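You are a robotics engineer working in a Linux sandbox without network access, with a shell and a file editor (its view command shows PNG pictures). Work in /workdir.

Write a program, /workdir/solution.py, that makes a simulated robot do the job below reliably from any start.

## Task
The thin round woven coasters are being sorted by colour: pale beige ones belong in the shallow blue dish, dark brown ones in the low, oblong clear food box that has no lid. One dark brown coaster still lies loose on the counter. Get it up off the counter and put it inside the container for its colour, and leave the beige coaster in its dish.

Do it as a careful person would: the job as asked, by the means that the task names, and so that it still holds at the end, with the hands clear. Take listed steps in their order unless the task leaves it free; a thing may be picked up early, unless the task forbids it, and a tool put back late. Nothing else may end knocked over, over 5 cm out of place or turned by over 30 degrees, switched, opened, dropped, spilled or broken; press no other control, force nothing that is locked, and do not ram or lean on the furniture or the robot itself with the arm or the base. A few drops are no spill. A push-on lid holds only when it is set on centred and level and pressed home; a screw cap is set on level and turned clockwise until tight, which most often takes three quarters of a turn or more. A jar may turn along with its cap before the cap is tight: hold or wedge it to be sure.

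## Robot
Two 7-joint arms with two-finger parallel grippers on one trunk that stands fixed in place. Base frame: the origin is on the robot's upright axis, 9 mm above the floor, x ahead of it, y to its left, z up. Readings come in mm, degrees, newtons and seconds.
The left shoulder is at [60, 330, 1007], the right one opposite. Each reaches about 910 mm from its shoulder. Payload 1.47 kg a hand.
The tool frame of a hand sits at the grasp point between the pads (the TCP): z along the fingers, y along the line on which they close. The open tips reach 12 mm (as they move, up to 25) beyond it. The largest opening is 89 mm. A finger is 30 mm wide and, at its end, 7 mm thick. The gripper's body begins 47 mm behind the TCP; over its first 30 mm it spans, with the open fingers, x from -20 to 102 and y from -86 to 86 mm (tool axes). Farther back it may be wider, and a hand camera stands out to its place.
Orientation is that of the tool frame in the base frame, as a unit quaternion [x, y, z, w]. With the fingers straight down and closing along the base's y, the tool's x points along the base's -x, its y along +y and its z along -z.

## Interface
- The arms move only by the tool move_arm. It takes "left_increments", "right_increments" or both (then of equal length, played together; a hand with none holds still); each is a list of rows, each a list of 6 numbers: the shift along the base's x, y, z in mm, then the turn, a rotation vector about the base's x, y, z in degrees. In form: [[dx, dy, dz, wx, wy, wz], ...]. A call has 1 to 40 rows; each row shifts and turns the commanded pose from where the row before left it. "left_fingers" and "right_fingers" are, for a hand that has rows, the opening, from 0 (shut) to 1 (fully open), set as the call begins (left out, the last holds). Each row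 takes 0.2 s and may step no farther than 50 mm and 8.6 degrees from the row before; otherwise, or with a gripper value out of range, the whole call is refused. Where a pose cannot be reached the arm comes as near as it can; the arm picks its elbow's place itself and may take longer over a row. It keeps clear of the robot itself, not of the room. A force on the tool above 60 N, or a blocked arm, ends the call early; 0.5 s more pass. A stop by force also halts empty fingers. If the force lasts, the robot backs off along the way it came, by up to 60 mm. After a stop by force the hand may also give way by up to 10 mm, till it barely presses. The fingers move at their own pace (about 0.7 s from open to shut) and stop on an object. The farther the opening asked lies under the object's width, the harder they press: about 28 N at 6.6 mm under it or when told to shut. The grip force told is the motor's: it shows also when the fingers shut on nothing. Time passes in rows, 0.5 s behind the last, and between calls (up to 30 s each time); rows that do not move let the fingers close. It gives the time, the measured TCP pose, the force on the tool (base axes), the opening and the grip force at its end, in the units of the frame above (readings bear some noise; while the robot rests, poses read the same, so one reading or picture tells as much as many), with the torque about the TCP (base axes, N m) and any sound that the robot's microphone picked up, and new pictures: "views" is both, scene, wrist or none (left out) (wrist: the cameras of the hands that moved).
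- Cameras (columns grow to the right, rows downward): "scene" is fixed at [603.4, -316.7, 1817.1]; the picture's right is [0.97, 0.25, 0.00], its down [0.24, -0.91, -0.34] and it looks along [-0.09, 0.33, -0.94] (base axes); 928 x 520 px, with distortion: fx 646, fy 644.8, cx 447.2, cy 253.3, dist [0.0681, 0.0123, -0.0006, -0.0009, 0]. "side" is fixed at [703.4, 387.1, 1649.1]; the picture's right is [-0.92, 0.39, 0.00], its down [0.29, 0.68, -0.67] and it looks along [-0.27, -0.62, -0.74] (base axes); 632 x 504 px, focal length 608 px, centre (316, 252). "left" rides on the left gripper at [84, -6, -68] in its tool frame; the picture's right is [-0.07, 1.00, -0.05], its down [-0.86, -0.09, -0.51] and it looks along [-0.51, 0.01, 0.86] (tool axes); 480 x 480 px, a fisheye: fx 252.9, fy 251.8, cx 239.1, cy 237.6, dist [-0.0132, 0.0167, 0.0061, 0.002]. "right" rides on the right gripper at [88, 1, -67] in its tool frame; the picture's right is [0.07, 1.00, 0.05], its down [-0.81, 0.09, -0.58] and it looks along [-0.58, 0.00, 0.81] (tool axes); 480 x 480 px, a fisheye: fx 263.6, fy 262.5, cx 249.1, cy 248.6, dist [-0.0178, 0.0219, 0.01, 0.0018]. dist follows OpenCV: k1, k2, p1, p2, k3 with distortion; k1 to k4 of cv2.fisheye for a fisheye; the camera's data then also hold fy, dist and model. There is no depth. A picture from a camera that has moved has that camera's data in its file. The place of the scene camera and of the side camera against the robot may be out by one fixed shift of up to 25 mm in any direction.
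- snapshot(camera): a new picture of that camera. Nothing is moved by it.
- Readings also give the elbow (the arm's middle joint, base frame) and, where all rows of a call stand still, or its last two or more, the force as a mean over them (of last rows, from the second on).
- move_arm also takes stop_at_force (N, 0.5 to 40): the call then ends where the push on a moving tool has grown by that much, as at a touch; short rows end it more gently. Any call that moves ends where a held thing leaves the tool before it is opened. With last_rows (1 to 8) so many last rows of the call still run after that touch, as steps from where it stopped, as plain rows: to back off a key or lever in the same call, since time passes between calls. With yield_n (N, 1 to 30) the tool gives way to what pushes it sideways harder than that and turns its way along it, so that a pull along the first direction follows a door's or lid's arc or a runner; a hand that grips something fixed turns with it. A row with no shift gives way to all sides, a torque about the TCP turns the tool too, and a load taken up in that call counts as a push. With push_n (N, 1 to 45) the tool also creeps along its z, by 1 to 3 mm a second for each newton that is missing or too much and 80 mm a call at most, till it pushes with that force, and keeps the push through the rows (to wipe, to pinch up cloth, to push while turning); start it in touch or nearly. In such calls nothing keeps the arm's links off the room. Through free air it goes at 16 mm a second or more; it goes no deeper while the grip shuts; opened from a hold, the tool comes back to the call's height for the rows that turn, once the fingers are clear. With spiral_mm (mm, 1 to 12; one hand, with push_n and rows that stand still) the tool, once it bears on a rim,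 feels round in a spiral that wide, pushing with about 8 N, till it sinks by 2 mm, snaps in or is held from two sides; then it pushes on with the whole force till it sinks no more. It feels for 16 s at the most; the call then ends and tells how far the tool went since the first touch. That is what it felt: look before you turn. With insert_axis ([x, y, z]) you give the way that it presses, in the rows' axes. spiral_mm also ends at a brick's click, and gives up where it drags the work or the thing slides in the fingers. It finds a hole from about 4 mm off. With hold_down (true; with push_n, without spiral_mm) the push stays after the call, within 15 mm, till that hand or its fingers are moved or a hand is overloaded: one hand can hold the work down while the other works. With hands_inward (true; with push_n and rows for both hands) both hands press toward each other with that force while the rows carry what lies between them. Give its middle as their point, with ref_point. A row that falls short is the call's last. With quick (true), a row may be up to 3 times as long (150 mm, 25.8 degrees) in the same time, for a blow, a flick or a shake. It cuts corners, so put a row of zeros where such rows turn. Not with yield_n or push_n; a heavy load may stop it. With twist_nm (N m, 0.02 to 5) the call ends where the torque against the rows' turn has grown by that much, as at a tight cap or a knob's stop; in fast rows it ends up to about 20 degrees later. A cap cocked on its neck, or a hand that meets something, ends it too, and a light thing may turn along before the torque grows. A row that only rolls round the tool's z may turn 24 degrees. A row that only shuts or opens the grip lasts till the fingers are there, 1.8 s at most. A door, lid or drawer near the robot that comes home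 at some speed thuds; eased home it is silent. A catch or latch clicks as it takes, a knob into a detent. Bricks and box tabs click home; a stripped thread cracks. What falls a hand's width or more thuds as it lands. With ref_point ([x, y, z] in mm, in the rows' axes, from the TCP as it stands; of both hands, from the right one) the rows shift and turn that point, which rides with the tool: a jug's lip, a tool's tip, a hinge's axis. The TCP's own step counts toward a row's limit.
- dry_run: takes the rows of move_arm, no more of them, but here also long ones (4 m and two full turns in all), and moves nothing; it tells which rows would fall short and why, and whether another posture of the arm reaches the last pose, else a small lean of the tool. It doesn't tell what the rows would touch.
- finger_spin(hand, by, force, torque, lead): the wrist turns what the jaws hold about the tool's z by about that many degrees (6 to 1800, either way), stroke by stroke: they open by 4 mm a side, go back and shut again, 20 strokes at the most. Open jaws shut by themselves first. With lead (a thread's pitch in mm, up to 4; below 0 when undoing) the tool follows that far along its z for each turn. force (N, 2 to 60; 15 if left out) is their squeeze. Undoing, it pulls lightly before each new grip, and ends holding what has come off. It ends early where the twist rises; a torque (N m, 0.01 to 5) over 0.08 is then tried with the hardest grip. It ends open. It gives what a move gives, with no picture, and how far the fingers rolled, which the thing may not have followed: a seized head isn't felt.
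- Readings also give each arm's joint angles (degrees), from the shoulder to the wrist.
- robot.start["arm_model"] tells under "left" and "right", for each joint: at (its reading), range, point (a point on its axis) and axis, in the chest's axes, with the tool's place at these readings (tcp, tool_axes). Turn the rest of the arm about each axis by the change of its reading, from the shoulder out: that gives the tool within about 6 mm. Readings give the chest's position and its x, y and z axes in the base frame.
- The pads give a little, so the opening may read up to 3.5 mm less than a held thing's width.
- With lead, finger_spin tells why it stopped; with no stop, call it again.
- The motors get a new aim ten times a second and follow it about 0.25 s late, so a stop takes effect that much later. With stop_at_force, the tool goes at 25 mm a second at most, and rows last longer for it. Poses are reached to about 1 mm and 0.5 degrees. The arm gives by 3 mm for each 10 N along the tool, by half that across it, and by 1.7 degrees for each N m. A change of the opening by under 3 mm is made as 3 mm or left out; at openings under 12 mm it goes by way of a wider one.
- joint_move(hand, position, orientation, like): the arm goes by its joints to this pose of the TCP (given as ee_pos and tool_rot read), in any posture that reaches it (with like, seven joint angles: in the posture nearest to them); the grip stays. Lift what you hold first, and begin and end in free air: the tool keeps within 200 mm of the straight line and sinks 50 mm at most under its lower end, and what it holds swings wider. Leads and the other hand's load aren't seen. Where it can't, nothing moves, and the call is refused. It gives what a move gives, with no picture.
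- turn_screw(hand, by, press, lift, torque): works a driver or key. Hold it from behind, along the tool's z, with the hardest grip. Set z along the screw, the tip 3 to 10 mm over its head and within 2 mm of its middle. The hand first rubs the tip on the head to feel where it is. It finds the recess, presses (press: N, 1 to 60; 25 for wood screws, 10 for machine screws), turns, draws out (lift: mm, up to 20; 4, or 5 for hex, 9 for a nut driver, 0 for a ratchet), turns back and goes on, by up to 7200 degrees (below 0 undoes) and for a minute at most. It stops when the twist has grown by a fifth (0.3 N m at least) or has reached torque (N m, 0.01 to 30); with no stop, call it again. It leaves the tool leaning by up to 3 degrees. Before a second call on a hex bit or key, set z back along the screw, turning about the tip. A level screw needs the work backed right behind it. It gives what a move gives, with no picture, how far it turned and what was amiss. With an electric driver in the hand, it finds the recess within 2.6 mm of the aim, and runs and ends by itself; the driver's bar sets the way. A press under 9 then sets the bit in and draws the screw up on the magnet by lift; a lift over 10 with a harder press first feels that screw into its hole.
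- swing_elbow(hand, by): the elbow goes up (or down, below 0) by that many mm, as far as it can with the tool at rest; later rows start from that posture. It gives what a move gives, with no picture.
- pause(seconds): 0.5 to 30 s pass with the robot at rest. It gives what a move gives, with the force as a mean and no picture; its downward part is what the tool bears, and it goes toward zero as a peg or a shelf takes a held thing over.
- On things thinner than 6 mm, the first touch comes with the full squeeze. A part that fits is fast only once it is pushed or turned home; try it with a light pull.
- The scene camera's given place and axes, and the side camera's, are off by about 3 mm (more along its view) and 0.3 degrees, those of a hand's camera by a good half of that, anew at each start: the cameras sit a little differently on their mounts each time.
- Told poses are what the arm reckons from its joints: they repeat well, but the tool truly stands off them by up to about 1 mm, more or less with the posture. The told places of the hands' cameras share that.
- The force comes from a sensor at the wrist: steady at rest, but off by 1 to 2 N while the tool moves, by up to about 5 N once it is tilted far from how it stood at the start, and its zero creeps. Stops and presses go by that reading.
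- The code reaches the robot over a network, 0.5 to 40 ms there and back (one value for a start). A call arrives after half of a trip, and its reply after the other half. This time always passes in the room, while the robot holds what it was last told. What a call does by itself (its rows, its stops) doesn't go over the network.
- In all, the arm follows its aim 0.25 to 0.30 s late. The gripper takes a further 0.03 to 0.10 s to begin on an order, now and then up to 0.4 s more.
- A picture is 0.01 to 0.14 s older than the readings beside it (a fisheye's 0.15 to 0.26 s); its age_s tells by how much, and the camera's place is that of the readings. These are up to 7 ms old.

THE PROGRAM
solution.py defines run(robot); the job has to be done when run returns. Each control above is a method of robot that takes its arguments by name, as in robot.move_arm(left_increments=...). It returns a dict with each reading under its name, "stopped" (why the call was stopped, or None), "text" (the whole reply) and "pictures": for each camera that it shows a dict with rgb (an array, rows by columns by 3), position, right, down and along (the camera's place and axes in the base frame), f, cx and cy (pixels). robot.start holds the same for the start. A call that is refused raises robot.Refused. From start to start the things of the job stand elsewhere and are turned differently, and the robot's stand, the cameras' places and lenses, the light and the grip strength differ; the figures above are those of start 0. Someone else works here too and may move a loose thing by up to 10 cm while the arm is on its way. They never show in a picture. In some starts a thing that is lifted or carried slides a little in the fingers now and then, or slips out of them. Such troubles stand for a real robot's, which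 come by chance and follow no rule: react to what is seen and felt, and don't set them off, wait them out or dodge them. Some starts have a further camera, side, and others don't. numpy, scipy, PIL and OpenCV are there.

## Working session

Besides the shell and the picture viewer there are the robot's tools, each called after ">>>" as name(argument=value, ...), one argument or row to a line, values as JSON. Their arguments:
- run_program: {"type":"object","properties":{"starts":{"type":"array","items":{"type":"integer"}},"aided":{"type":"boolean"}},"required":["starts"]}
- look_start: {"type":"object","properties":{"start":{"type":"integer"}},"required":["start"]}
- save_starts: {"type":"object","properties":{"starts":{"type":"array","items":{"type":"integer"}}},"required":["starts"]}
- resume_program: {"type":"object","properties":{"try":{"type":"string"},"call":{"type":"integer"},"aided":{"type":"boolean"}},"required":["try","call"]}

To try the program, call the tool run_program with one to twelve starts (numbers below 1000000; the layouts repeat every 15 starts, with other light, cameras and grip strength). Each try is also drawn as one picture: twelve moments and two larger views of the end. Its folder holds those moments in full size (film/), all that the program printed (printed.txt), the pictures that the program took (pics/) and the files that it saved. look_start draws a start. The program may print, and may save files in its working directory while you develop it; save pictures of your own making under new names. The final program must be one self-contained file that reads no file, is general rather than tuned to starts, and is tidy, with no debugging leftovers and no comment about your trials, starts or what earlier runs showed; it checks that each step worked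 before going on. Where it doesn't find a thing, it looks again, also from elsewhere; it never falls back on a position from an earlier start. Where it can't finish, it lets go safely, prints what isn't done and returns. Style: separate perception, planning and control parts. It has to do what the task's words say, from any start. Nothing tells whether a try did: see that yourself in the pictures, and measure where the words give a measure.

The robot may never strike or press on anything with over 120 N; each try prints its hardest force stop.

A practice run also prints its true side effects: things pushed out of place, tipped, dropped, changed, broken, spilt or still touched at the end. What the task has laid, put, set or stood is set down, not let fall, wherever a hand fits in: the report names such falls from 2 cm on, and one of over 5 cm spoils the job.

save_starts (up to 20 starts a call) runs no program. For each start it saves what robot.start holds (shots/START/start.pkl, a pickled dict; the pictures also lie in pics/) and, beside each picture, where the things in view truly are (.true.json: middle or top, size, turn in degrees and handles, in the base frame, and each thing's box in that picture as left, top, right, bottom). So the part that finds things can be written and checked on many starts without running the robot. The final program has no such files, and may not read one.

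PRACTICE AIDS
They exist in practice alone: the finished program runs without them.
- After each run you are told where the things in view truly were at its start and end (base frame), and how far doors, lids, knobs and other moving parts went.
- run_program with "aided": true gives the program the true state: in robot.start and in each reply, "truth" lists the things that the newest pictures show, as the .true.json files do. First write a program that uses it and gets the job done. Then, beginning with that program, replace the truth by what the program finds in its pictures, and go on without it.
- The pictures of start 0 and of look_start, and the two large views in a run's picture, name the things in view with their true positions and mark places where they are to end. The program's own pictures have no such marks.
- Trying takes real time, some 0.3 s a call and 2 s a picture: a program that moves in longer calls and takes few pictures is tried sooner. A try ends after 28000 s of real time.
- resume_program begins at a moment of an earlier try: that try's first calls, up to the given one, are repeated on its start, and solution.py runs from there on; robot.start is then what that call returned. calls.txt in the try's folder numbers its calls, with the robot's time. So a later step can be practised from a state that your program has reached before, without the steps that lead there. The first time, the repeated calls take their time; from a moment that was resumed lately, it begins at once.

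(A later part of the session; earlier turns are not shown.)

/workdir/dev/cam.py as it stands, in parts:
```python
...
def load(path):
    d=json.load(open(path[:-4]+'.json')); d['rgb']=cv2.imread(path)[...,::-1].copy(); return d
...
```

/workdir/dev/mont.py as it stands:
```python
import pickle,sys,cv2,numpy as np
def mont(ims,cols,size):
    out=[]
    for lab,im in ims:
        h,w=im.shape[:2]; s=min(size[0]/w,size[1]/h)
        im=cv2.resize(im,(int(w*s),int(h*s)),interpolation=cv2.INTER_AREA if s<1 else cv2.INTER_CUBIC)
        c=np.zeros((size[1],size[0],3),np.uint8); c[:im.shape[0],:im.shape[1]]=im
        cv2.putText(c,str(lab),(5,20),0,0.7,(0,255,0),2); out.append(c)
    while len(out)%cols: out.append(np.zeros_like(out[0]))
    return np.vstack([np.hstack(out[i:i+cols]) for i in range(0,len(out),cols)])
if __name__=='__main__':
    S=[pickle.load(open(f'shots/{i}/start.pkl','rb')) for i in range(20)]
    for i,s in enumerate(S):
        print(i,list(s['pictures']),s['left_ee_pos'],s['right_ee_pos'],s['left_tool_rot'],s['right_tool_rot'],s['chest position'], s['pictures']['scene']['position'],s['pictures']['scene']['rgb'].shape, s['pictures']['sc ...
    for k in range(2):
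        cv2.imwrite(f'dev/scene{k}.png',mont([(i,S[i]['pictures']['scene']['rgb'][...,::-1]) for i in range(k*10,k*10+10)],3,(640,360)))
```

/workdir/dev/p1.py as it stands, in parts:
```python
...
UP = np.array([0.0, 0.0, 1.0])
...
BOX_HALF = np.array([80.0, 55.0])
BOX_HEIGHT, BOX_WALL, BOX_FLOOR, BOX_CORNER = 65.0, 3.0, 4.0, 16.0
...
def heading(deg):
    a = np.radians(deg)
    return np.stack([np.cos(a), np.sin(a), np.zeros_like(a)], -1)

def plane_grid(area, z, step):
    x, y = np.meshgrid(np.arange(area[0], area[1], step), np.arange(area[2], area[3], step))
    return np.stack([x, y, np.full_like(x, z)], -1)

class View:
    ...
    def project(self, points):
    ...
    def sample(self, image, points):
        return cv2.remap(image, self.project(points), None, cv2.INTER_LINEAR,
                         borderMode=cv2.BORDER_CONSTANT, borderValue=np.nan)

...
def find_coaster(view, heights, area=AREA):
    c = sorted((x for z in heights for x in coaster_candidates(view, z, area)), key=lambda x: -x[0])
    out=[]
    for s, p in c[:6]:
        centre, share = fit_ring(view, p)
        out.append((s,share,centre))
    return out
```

View /workdir/dev/v.png

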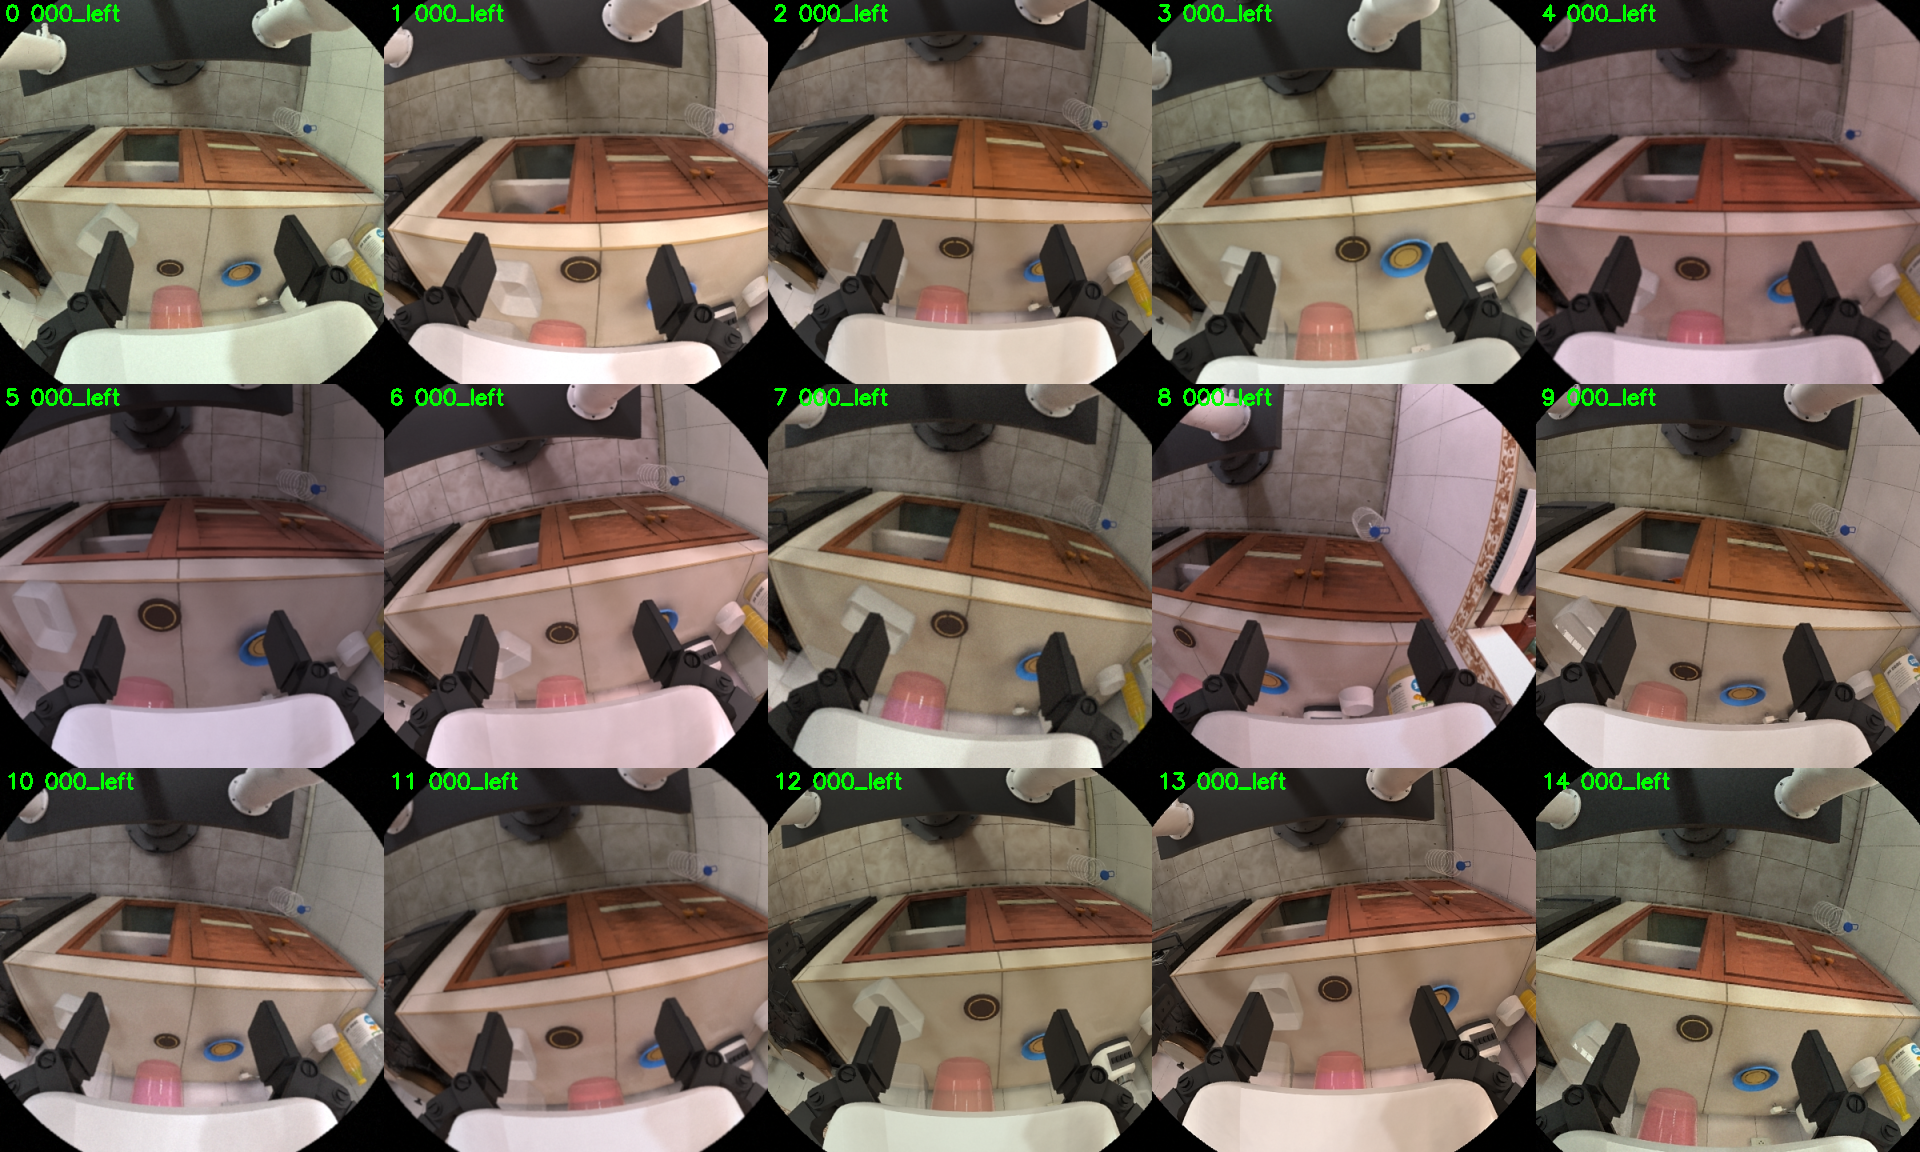

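View /workdir/dev/v2.png

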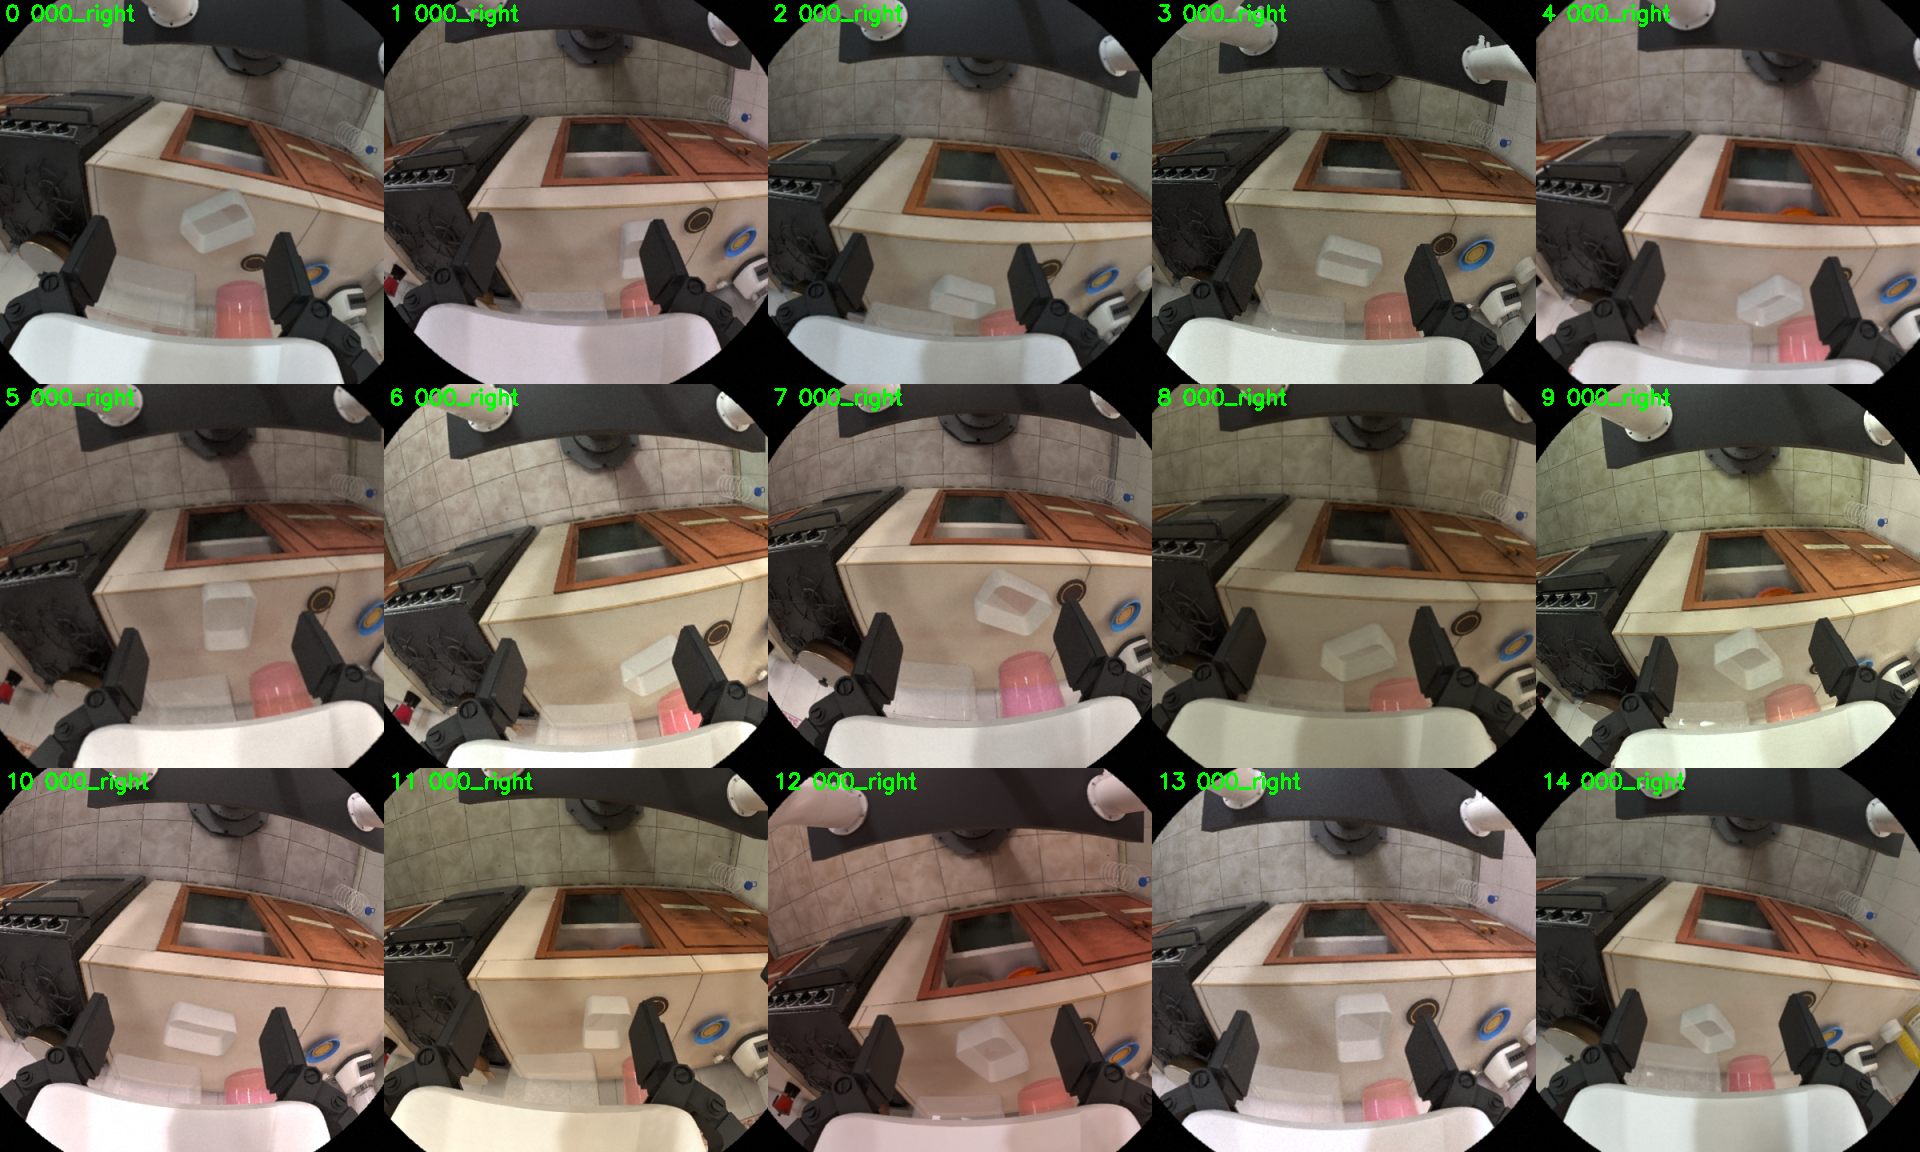

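```bash
cd /workdir; cat > dev/p2.py <<'E'
from p1 import *
import p1

def box_outline(count=12):
    """Points and outward normals along the box's wall, in the box's own frame."""
    points, normals = [], []
    straight = BOX_HALF - BOX_CORNER
    for axis in (0, 1):
        for sign in (1, -1):
            for t in np.linspace(-1, 1, count):
                p, n = np.zeros(3), np.zeros(3)
                p[axis], p[1 - axis], n[axis] = sign * BOX_HALF[axis], t * straight[1 - axis], sign
                points.append(p); normals.append(n)
    return np.array(points), np.array(normals)

def box_candidates(view, z, area, step=2.5):
    centre = np.array([np.mean(area[:2]), np.mean(area[2:])])
    reach = np.hypot(area[1] - area[0], area[3] - area[2]) / 2 + 100
    grid = plane_grid((centre[0]-reach, centre[0]+reach, centre[1]-reach, centre[1]+reach), z, step)
    planes = [cv2.GaussianBlur(view.sample(view.blueness, grid + h * UP), (0, 0), 1.0) for h in (0, BOX_HEIGHT)]
    size = grid.shape[0]
    mid = reach / step
    along = (np.arange(size) - mid) * step
    found = []
    for yaw in range(0, 180, 6):
        turn = cv2.getRotationMatrix2D((mid, mid), yaw, 1.0)
        turned = [cv2.warpAffine(p, turn, (size, size), borderValue=np.nan) for p in planes]
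        eye = turn[:, :2] @ (view.origin[:2] - centre)
        sides = []
        for axis in (0, 1):
            length = int(2 * (BOX_HALF[1 - axis] - BOX_CORNER) / step)
            kernel = (1, length) if axis == 0 else (length, 1)
            steps = [cv2.blur(np.nan_to_num(np.clip(np.roll(p, 2, 1 - axis) - np.roll(p, -2, 1 - axis), -0.1, 0.1)), kernel) for p in turned]
            for sign in (1, -1):
                outside = sign * (eye[axis] - along) > 0
                edge = sign * np.where(outside[None, :] if axis == 0 else outside[:, None], *steps)
                sides.append(np.roll(edge, -sign * int(round(BOX_HALF[axis] / step)), 1 - axis))
        score = np.mean(sides, 0) + np.min(sides, 0)
        x, y = np.meshgrid(along, along)
        places = np.stack([x, y], -1) @ turn[:, :2] + centre
        score[(places[..., 0] < area[0]) | (places[..., 0] > area[1]) | (places[..., 1] < area[2]) | (places[..., 1] > area[3])] = 0
        i, j = np.unravel_index(score.argmax(), score.shape)
        found.append((score[i, j], np.r_[places[i, j], z, yaw]))
    return sorted(found, key=lambda f: -f[0])
E
cat > dev/t6.py <<'E'
import sys; sys.path.insert(0,'dev')
from p2 import *
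import pickle,json,time
for i in range(60):
    s=pickle.load(open(f'shots/{i}/start.pkl','rb')); T=json.load(open(f'shots/{i}/pics/000_scene.true.json'))['things']
    b=[t for t in T if t['name']=='foodbox'][0]; B=np.r_[b['top'],b['yaw']]; B[2]-=4
    line=f'{i}'
    for cam in ['scene','side','right']:
        v=View(s['pictures'][cam]); t=time.time()
        o=box_candidates(v,B[2],(480,950,-400,500))
        good=[x for x in o if np.linalg.norm((x[1]-B)[:2])<25]; bad=[x for x in o if np.linalg.norm((x[1]-B)[:2])>=25]
        line+=f' | {cam} '
        if good:
            e=good[0][1]-B; e[3]=(e[3]+90)%180-90
            line+=f'{good[0][0]:.3f} {np.round(e).astype(int)}'
        if bad: line+=f' bad {bad[0][0]:.3f} {np.round(bad[0][1]-B)[:2].astype(int)}'
    print(line,round(time.time()-t,2))
E
python3 dev/t6.py
```

```text
0 | scene 0.136 [-5  6  0  0] bad 0.097 [230 344] | side 0.100 [-1 -4  0  0] bad 0.057 [  2 -55] | right 0.175 [ 1 -2  0  0] bad 0.063 [ 97 267] 0.32
1 | scene 0.191 [ 5 -5  0 -1] bad 0.056 [-90 401] | side 0.115 [  0 -11   0  -1] bad 0.057 [ -89 -444] | right 0.074 [-3 11  0 11] bad 0.091 [-39 289] 0.31
2 | scene 0.102 [-4 -6  0  2] bad 0.070 [-12 482] | side 0.184 [ 10 -12   0   2] bad 0.051 [-247 -304] | right 0.123 [5 1 0 2] bad 0.088 [-108 -303] 0.32
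3 | scene 0.138 [ 2 -3  0 -2] bad 0.050 [ -63 -225] | side 0.188 [  8 -19   0   4] bad 0.051 [ 119 -315] | right 0.176 [ 2 -3  0 -2] bad 0.140 [-75 365] 0.32
4 | scene 0.131 [8 4 0 1] bad 0.071 [-17 431] | side 0.136 [ 9 -7  0  1] bad 0.058 [ 52 201] | right 0.151 [12  1  0  1] bad 0.068 [-91 367] 0.31
5 | scene 0.151 [ 6  0  0 -2] bad 0.068 [110 515] | side 0.099 [-8 12  0 -2] bad 0.083 [ 14 399] | right 0.130 [ 1 -3  0 -8] bad 0.070 [332 357] 0.33
6 | scene 0.105 [ 5  9  0 -2] bad 0.076 [-36 450] | side 0.106 [ 2 13  0 -2] bad 0.063 [-41 443] | right 0.104 [ 0 -3  0 10] bad 0.068 [43 -3] 0.33
7 | scene 0.163 [-6 -8  0  1] bad 0.049 [ -34 -131] | side 0.122 [-1  6  0  1] bad 0.066 [130 379] | right 0.194 [ 3 -2  0  1] bad 0.073 [-29 -16] 0.37
8 | scene 0.113 [ 1 -9  0 -1] bad 0.052 [ -83 -245] | side 0.101 [-2  6  0 -1] bad 0.069 [ 70 488] | right 0.164 [ 3 -3  0 -1] bad 0.077 [-31 381] 0.32
9 | scene 0.080 [-6 -9  0  0] bad 0.057 [-136  105] | side 0.146 [-5 14  0  0] bad 0.064 [-13  24] | right 0.121 [1 4 0 0] bad 0.062 [   2 -252] 0.31
10 | scene 0.120 [ 4 -7  0  2] bad 0.075 [-202 -194] | side 0.055 [ -1  13   0 -58] bad 0.169 [137 390] | right 0.149 [-1 -5  0 -4] bad 0.069 [ 64 378] 0.32
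11 | scene 0.091 [-9  0  0  0] bad 0.080 [-203    7] | side 0.186 [ 4 -3  0  0] bad 0.058 [ 79 386] | right 0.180 [ 4 -3  0  0] bad 0.089 [-132   13] 0.31
12 | scene 0.166 [-11   4   0   0] bad 0.141 [160 413] | side 0.150 [ 0 10  0  0] bad 0.069 [12 27] | right 0.197 [ 4 -2  0  0] bad 0.078 [102 349] 0.31
13 | scene 0.107 [-3 -1  0  1] bad 0.056 [-43 -31] | side 0.161 [  6 -13   0   1] bad 0.061 [ -13 -329] | right 0.139 [ 2 -1  0  1] bad 0.067 [-16 373] 0.32
14 | scene 0.124 [ 7 -3  0  0] bad 0.061 [-205  582] | side 0.057 [  5 -24   0 -12] bad 0.107 [ 10 -29] | right 0.131 [6 3 0 0] bad 0.072 [-79 373] 0.3
15 | scene 0.122 [-3 -9  0  0] bad 0.062 [ -5 -47] | side 0.111 [-6 17  0  0] bad 0.073 [236 245] | right 0.156 [0 0 0 0] bad 0.061 [  2 -29] 0.3
16 | scene 0.103 [-5 -4  0 -1] bad 0.075 [ 21 373] | side 0.108 [ -7 -22   0   5] bad 0.058 [-163 -267] | right 0.106 [ 2 -1  0 -7] bad 0.110 [-140    6] 0.3
17 | scene 0.187 [ 8 -5  0  2] bad 0.062 [-267  154] | side 0.108 [-5  9  0  2] bad 0.067 [ 15 482] | right 0.146 [8 3 0 2] bad 0.076 [-87 462] 0.3
18 | scene 0.169 [  8 -10   0  -2] bad 0.041 [-9 25] | side 0.120 [ 1 10  0 -2] bad 0.072 [-11 386] | right 0.195 [ 2 -3  0 -2] bad 0.138 [-73 367] 0.31
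19 | scene 0.153 [  5 -13   0   1] bad 0.059 [ 47 189] | side 0.117 [-6 14  0 -5] bad 0.068 [-248   21] | right 0.148 [1 3 0 1] bad 0.074 [-98 349] 0.31
20 | scene 0.056 [-7 -1  0 -2] bad 0.055 [   2 -199] | side 0.156 [ 6 24  0  4] bad 0.167 [ 6 25] | right 0.145 [ 1  1  0 -2] bad 0.067 [112 176] 0.3
21 | scene 0.100 [ 2 -5  0 -2] bad 0.061 [ -54 -316] | side 0.189 [ 1 22  0 -2] bad 0.096 [ 8 25] | right 0.124 [-4 -4  0  4] bad 0.078 [35 -4] 0.3
22 | scene 0.096 [-5  0  0  1] bad 0.051 [ -28 -329] | side 0.170 [16 16  0  1] bad 0.094 [ 26 299] | right 0.139 [8 1 0 1] bad 0.068 [-24  -8] 0.28
23 | scene 0.130 [-7 -5  0 -1] bad 0.082 [ 78 502] | side 0.115 [-1  4  0 -1] bad 0.082 [ 75 486] | right 0.125 [ 4  1  0 -1] bad 0.076 [ 26 471] 0.3
24 | scene 0.138 [-4 -8  0  0] bad 0.060 [ 11 223] | side 0.118 [-4 12  0  0] bad 0.114 [214 377] | right 0.138 [-2 -1  0  0] bad 0.057 [131 330] 0.31
25 | scene 0.126 [-1 -6  0  2] bad 0.075 [147 432] | side 0.102 [-3  4  0 -4] bad 0.159 [136 406] | right 0.175 [3 1 0 2] bad 0.065 [-47 231] 0.3
26 | scene 0.057 [ -6 -10   0   0] bad 0.068 [-228  259] | side 0.117 [-3 11  0  6] bad 0.093 [ 75 369] | right 0.141 [9 0 0 0] bad 0.070 [ 10 343] 0.31
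27 | scene 0.144 [-7 -2  0  0] bad 0.088 [146 380] | side 0.163 [ -4 -15   0   6] bad 0.065 [ 15 -26] | right 0.159 [-4 -3  0  0] bad 0.074 [115 254] 0.32
28 | scene 0.150 [ -4 -12   0   1] bad 0.059 [  17 -305] | side 0.187 [ 3 -8  0  1] bad 0.062 [-123  216] | right 0.064 [  3 -11   0   7] bad 0.057 [107 146] 0.31
29 | scene 0.122 [-8 -3  0  0] bad 0.070 [ 75 444] | side 0.122 [0 8 0 0] bad 0.093 [ 86 411] | right 0.152 [2 0 0 0] bad 0.066 [-89 250] 0.29
30 | scene 0.151 [0 3 0 0] bad 0.100 [237 343] | side 0.177 [ 11 -11   0   0] bad 0.131 [244 357] | right 0.198 [ 3 -1  0  0] bad 0.068 [ 55 327] 0.31
31 | scene 0.107 [-6  1  0 -1] bad 0.071 [ 14 371] | side 0.117 [-3 -6  0  5] bad 0.051 [ -27 -270] | right 0.091 [-1  1  0 -7] bad 0.096 [-44 281] 0.3
32 | scene 0.155 [ 5 -4  0  2] bad 0.069 [ 25 482] | side 0.193 [  3 -22   0   2] bad 0.183 [  4 -25] | right 0.135 [-3 -1  0 -4] bad 0.076 [-62 430] 0.3
33 | scene 0.137 [  9 -14   0   4] bad 0.047 [ 297 -378] | side 0.080 [ 4 10  0 -2] bad 0.096 [-59 386] | right 0.153 [ 3 -1  0 -2] bad 0.141 [-75 370] 0.31
34 | scene 0.142 [-7  5  0  1] bad 0.069 [-30 430] | side 0.165 [-6 14  0 -5] bad 0.065 [-23  11] | right 0.169 [-2 -1  0  1] bad 0.084 [-101  357] 0.33
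35 | scene 0.150 [  7 -10   0  -2] bad 0.077 [ 93 504] | side 0.082 [-3 11  0 -2] bad 0.058 [119 453] | right 0.144 [ 3 -2  0 -2] bad 0.068 [ 46 161] 0.32
36 | scene 0.130 [-4  8  0 -2] bad 0.061 [ -63 -304] | side 0.152 [ 1 25  0 -8] bad 0.166 [ 2 25] | right 0.156 [-3 -3  0 -2] bad 0.075 [-112  366] 0.33
37 | scene 0.109 [0 8 0 1] bad 0.077 [135 403] | side 0.150 [  3 -16   0   1] bad 0.060 [  5 -51] | right 0.169 [-1 -3  0  1] bad 0.073 [-29  -8] 0.32
38 | scene 0.088 [ 5 -7  0 -1] bad 0.056 [ -75 -248] | side 0.091 [  6 -18   0  -1] bad 0.058 [ -1 -26] | right 0.156 [ 4 -5  0 -1] bad 0.075 [ 22 474] 0.33
39 | scene 0.142 [3 1 0 0] bad 0.091 [224 371] | side 0.119 [ 6 15  0  0] bad 0.131 [197 370] | right 0.163 [6 1 0 0] bad 0.052 [ 9 31] 0.31
40 | scene 0.152 [ 7 -5  0  2] bad 0.053 [ -46 -201] | side 0.115 [12  5  0  2] bad 0.094 [133 386] | right 0.144 [ 0 -3  0  2] bad 0.063 [-40 376] 0.36
41 | scene 0.082 [-9  2  0  0] bad 0.072 [ 58 404] | side 0.199 [ 1 15  0  0] bad 0.071 [-217  104] | right 0.161 [11 -3  0  0] bad 0.082 [-144    8] 0.4
42 | scene 0.147 [ 1 -6  0  0] bad 0.061 [  36 -257] | side 0.160 [-4  2  0  0] bad 0.105 [144 378] | right 0.176 [ 2 -3  0  0] bad 0.134 [ 73 331] 0.34
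43 | scene 0.193 [ 5 -1  0  1] bad 0.056 [ 27 -21] | side 0.094 [ 5 -8  0  1] bad 0.059 [12 25] | right 0.060 [  2  10   0 -65] bad 0.073 [-62 276] 0.32
44 | scene 0.151 [ -2 -13   0   0] bad 0.051 [-139 -201] | side 0.173 [14  4  0  0] bad 0.090 [ 93 410] | right 0.155 [1 2 0 0] bad 0.064 [-151  257] 0.31
45 | scene 0.127 [-1  5  0  0] bad 0.053 [ -28 -220] | side 0.138 [-7 -8  0  0] bad 0.071 [229 269] | right 0.178 [-2  2  0  0] bad 0.069 [182 232] 0.3
46 | scene  bad 0.059 [-30 -11] | side 0.140 [-3 -6  0 -1] bad 0.055 [-171 -368] | right 0.076 [ 4  5  0 -1] bad 0.081 [-77 225] 0.31
47 | scene 0.121 [ 3 -3  0  2] bad 0.070 [ -8 480] | side 0.110 [ 1 17  0  2] bad 0.083 [ 30 489] | right 0.142 [3 2 0 2] bad 0.073 [-67 424] 0.3
48 | scene 0.090 [ 1 -2  0  4] bad 0.135 [-32 399] | side 0.087 [-8 16  0 -2] bad 0.105 [-62 393] | right 0.161 [ 3 -1  0 -2] bad 0.088 [-73 338] 0.35
49 | scene 0.139 [-5 -9  0  1] bad 0.061 [-110 -254] | side 0.152 [  3 -11   0   1] bad 0.066 [-17 376] | right 0.141 [5 0 0 1] bad 0.078 [-93 360] 0.38
50 | scene 0.137 [11 -4  0  4] bad 0.067 [ 18 -22] | side 0.106 [-1  8  0 -2] bad 0.058 [119 460] | right 0.133 [-2 -2  0 -8] bad 0.079 [-12 384] 0.32
51 | scene 0.098 [-9 -7  0 -2] bad 0.055 [ -67 -317] | side 0.176 [-3 15  0 -2] bad 0.081 [ 9 24] | right 0.143 [-5  1  0 -2] bad 0.073 [ 17 177] 0.33
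52 | scene 0.100 [-6 -2  0  1] bad 0.051 [ -22 -322] | side 0.076 [  4 -25   0   7] bad 0.072 [-70  73] | right 0.143 [-3 -1  0  1] bad 0.078 [  67 -309] 0.33
53 | scene 0.092 [  1 -15   0  -1] bad 0.051 [-176  246] | side 0.081 [ 22 -10   0  -7] bad 0.097 [ 25 -10] | right 0.116 [-2  0  0  5] bad 0.075 [180 594] 0.33
54 | scene 0.075 [-6 -4  0  0] bad 0.080 [-137  102] | side 0.106 [-11  14   0   0] bad 0.132 [193 364] | right 0.154 [5 3 0 0] bad 0.075 [-44 228] 0.3
55 | scene 0.140 [  6 -12   0   2] bad 0.051 [-207  231] | side 0.118 [11  7  0 -4] bad 0.122 [136 413] | right 0.145 [3 1 0 2] bad 0.074 [ 98 372] 0.3
56 | scene 0.080 [-6  2  0  0] bad 0.053 [18 28] | side 0.160 [11 15  0  0] bad 0.080 [ 72 371] | right 0.121 [ 1 -3  0  0] bad 0.081 [-139   11] 0.31
57 | scene 0.134 [-2 -1  0  6] bad 0.064 [  37 -242] | side 0.156 [-6  7  0  0] bad 0.138 [144 383] | right 0.183 [ 6 -1  0  0] bad 0.135 [ 73 334] 0.33
58 | scene 0.109 [-13  -2   0   1] bad 0.072 [ 44 440] | side 0.176 [ -3 -21   0  -5] bad 0.095 [ -1 -26] | right 0.168 [ 0 -1  0  1] bad 0.069 [-21 377] 0.32
59 | scene 0.137 [ -2 -13   0   0] bad 0.051 [-168 -163] | side 0.130 [-5 22  0  0] bad 0.082 [-6 25] | right 0.123 [1 2 0 0] bad 0.068 [-79 371] 0.31
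```

```bash
cd /workdir; cat > dev/t7.py <<'E'
import sys; sys.path.insert(0,'dev')
from p2 import *
from mont import mont
import pickle,json,time
ims=[]
for i,cam in [(46,'scene'),(20,'scene'),(26,'scene'),(54,'scene'),(20,'side'),(32,'side'),(10,'side'),(14,'side'),(17,'scene'),(0,'right')]:
    s=pickle.load(open(f'shots/{i}/start.pkl','rb')); T=json.load(open(f'shots/{i}/pics/000_scene.true.json'))['things']
    b=[t for t in T if t['name']=='foodbox'][0]; B=np.r_[b['top'],b['yaw']]; B[2]-=4
    v=View(s['pictures'][cam]); P,N=box_outline()
    R=Rotation.from_euler('z',B[3],degrees=True).as_matrix()
    c=v.project(B[None,:3]+[0,0,30])[0]; h=80 if cam!='right' else 60
    M=np.array([[190/h,0,190-c[0]*190/h],[0,190/h,190-c[1]*190/h]])
    rgb=cv2.warpAffine(v.rgb[...,::-1].astype(np.uint8),M,(380,380),flags=cv2.INTER_CUBIC)
    bl=cv2.warpAffine(cv2.GaussianBlur(v.blueness,(0,0),1),M,(380,380),flags=cv2.INTER_CUBIC)
    bl=cv2.cvtColor(np.clip((bl-np.median(bl))*700+100,0,255).astype(np.uint8),cv2.COLOR_GRAY2BGR)
    for hh,col in((0,(0,255,0)),(65,(0,0,255))):
        for p in v.project(P@R.T+B[:3]+[0,0,hh]):
            q=M@np.r_[p,1]; cv2.circle(bl,(int(q[0]),int(q[1])),1,col,-1)
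    ims+=[(f'{i}{cam}',rgb),('',bl)]
cv2.imwrite('dev/v.png',mont(ims[0:10:2]+ims[1:10:2]+ims[10::2]+ims[11::2],5,(380,380)))
E
python3 dev/t7.py
```

```text
(no output)
```

View /workdir/dev/v.png

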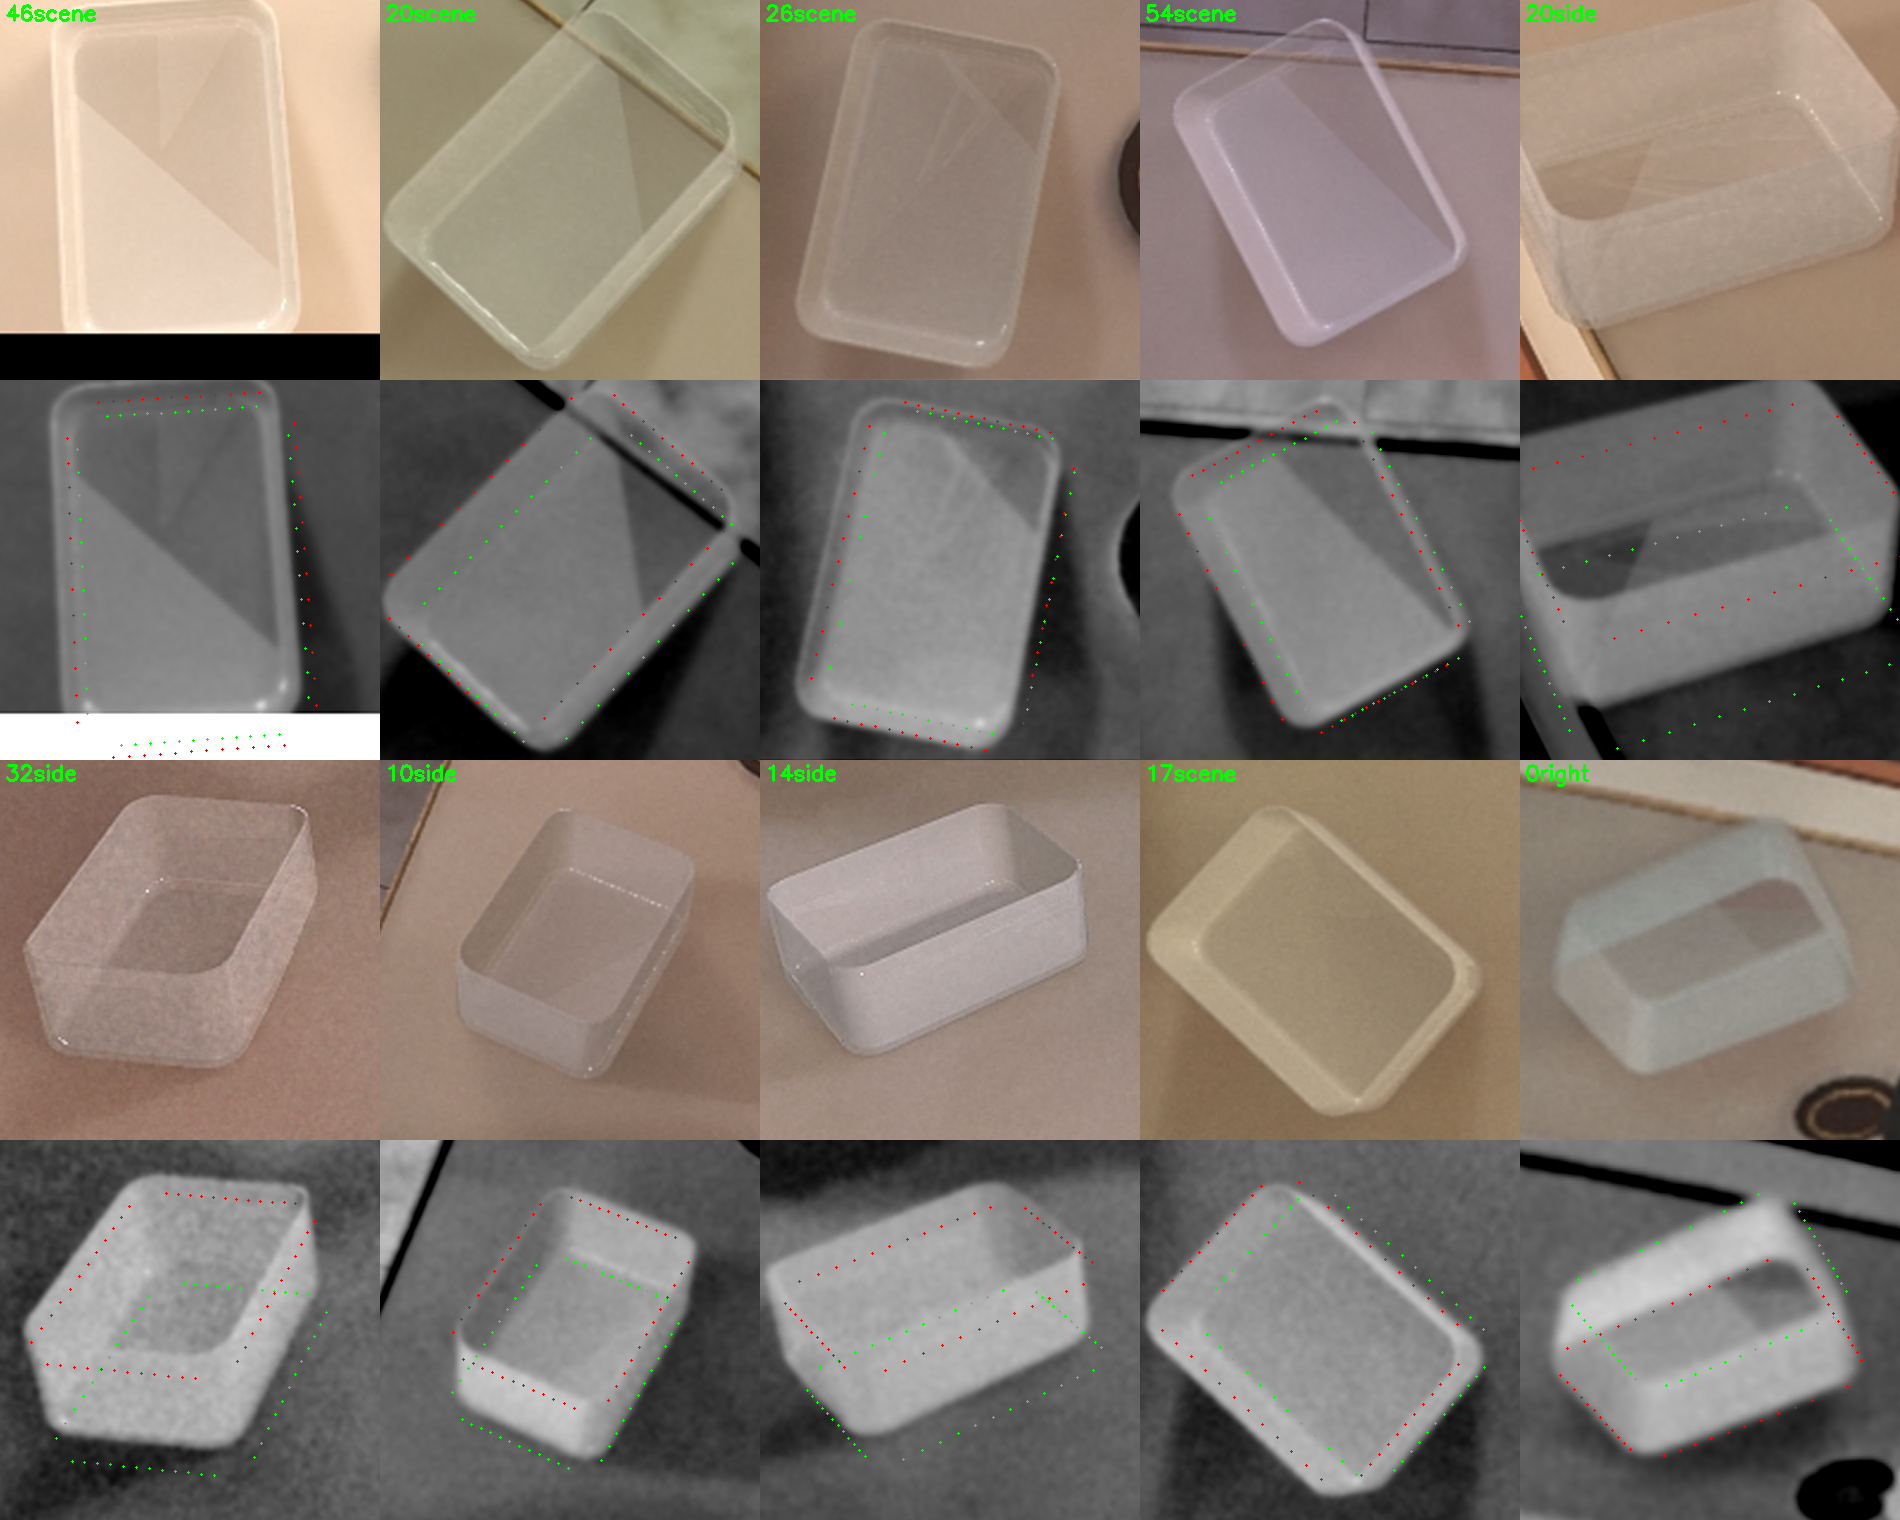

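```bash
cd /workdir; cat > dev/t8.py <<'E'
import sys; sys.path.insert(0,'dev')
import p1; p1.RING_RADIUS=32.2
from p2 import *
import pickle,json,time
for i in [46,20,26,54,32,10,14,17,3,18,19,33,58,59]:
    s=pickle.load(open(f'shots/{i}/start.pkl','rb')); T=json.load(open(f'shots/{i}/pics/000_scene.true.json'))['things']
    b=[t for t in T if t['name']=='foodbox'][0]; B=np.r_[b['top'],b['yaw']]; B[2]-=4
    C=np.array(T[0]['centre'])+[0,0,3]
    line=f'{i}'
    for cam in ['scene','side']:
        v=View(s['pictures'][cam])
        o=find_coaster(v,[C[2]])
        o=[x for x in o if x[1]>.8]
        line+=f' | {cam} {v.origin} coaster {np.round(o[0][2]-C) if o else None}'
        o=box_candidates(v,B[2],(480,950,-400,500))
        good=[x for x in o if np.linalg.norm((x[1]-B)[:2])<35]
        if good: line+=f' box {np.round(good[0][1]-B)[:2]}'
    print(line)
E
python3 dev/t8.py; cat shots/20/pics/000_side.json
```

```text
46 | scene [ 680.6  110.  1820. ] coaster [-10.  -7.  -6.] box [-30. -11.] | side [ 497.4  639.  1616. ] coaster [-3. -3.  0.] box [-3. -6.]
20 | scene [ 670.6  138.5 1801. ] coaster [-1.  5.  4.] box [-7. -1.] | side [ 352.  -600.9 1474.5] coaster [-3. 15. 11.] box [ 6. 25.]
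26 | scene [ 673.6   28.8 1849.4] coaster [-1. -7.  1.] box [ -6. -10.] | side [ 613.1 -651.3 1949.5] coaster [-4. 10. -0.] box [-3. 11.]
54 | scene [ 635.6   22.  1869.7] coaster [-4.  0. -4.] box [-6. -4.] | side [ 745.2 -629.5 1556.1] coaster [-8.  9.  8.] box [-11.  14.]
32 | scene [ 631.7 -152.1 1875.1] coaster [ 5. -1. -5.] box [ 5. -4.] | side [ 747.8  674.8 1513.2] coaster [  0. -10.   6.] box [  3. -22.]
10 | scene [ 675.3   61.4 1846.5] coaster [ 6. -1.  4.] box [ 4. -7.] | side [ 783.3 -809.  1825. ] coaster [3. 8. 4.] box [-31.  -6.]
14 | scene [ 647.   -22.  1897.5] coaster [ 8.  4. -3.] box [ 7. -3.] | side [ 627.1  616.5 1534.2] coaster [ 6. -3. 13.] box [ 10. -29.]
17 | scene [ 724.5  255.1 2005.7] coaster [4. 0. 0.] box [ 8. -5.] | side [ 847.5 -652.6 2017.5] coaster [-4.  8.  1.] box [-5.  9.]
3 | scene [ 605.3  138.9 1856.8] coaster [ 3.  1. -1.] box [ 2. -3.] | side [ 628.8  742.1 1492.1] coaster [ 5. -6.  4.] box [  8. -19.]
18 | scene [ 530.3  178.4 1856. ] coaster [ 6. -5.  2.] box [  8. -10.] | side [ 568.  -416.2 1661.6] coaster [1. 6. 6.] box [ 1. 10.]
19 | scene [ 605.2  290.2 1828.9] coaster [ 2. -9.  2.] box [  5. -13.] | side [ 631.9 -519.5 1675. ] coaster [-7.  9.  4.] box [-6. 14.]
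33 | scene [ 617.4  536.7 1946.6] coaster [ 7. -6.  2.] box [  9. -14.] | side [ 588.5 -483.9 1567.4] coaster [6. 6. 3.] box [ 4. 10.]
58 | scene [ 605.7   -8.1 1814.9] coaster [-7. -1.  3.] box [-13.  -2.] | side [ 524.2  635.8 1543.5] coaster [ -3. -10.   6.] box [ -3. -21.]
59 | scene [ 572.8  175.8 1865. ] coaster [-4. -2.  6.] box [ -2. -13.] | side [ 745.7 -725.5 1483.8] coaster [-8. 12. 11.] box [-5. 22.]
{"position": [352.0, -600.9, 1474.5], "right": [0.9054, -0.4246, 0.0], "down": [-0.2289, -0.488, -0.8423], "along": [0.3576, 0.7626, -0.539], "f": 692.4, "cx": 316.0, "cy": 252.0, "age_s": 0.07}
```

```bash
cd /workdir; ls runs/007*/ | head -30; ls runs/007_start32/pics 2>/dev/null | head; cat > dev/t9.py <<'E'
import sys; sys.path.insert(0,'dev')
import p1; p1.RING_RADIUS=32.2
from p2 import *
from mont import mont
import pickle,json,time
ims=[]
for i in map(int,sys.argv[1:]):
    s=pickle.load(open(f'shots/{i}/start.pkl','rb')); T=json.load(open(f'shots/{i}/pics/000_scene.true.json'))['things']
    C=np.array(T[0]['centre'])
    g=plane_grid((440,1120,-520,620),C[2]-3,4.0)
    row=[[],[],[]]
    for cam in ['scene','left','right']:
        v=View(s['pictures'][cam])
        ring=(C+heading(np.arange(0,360,5.))[:,None]*np.array([58,66,74.])[:,None])
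        rgb=np.nan_to_num(v.sample(v.rgb,g))[...,::-1].astype(np.uint8)
        f=[v.sample(cv2.GaussianBlur(a,(0,0),1.5),g)-np.nanmedian(v.sample(a,ring)) for a in (v.blueness,v.redness)]
        col=np.clip(np.nan_to_num(np.stack([f[0]*600+128,128+0*f[0],f[1]*600+128],-1)),0,255).astype(np.uint8)
        ims+=[(f'{i}{cam}',np.rot90(rgb[::-1]).copy()),('',np.rot90(col[::-1]).copy())]
cv2.imwrite('dev/v.png',mont(ims,6,(320,190)))
E
python3 dev/t9.py 0 2 4 9 10 14 15 24 25 29
```

```text
runs/007_start42/:
calls.txt
film
film.png
pics
printed.txt
solution.py

runs/007_start44/:
calls.txt
film
film.png
pics
printed.txt
solution.py

runs/007_start53/:
calls.txt
film
film.png
pics
printed.txt
solution.py

runs/007_start8/:
calls.txt
film
film.png
pics
printed.txt
```

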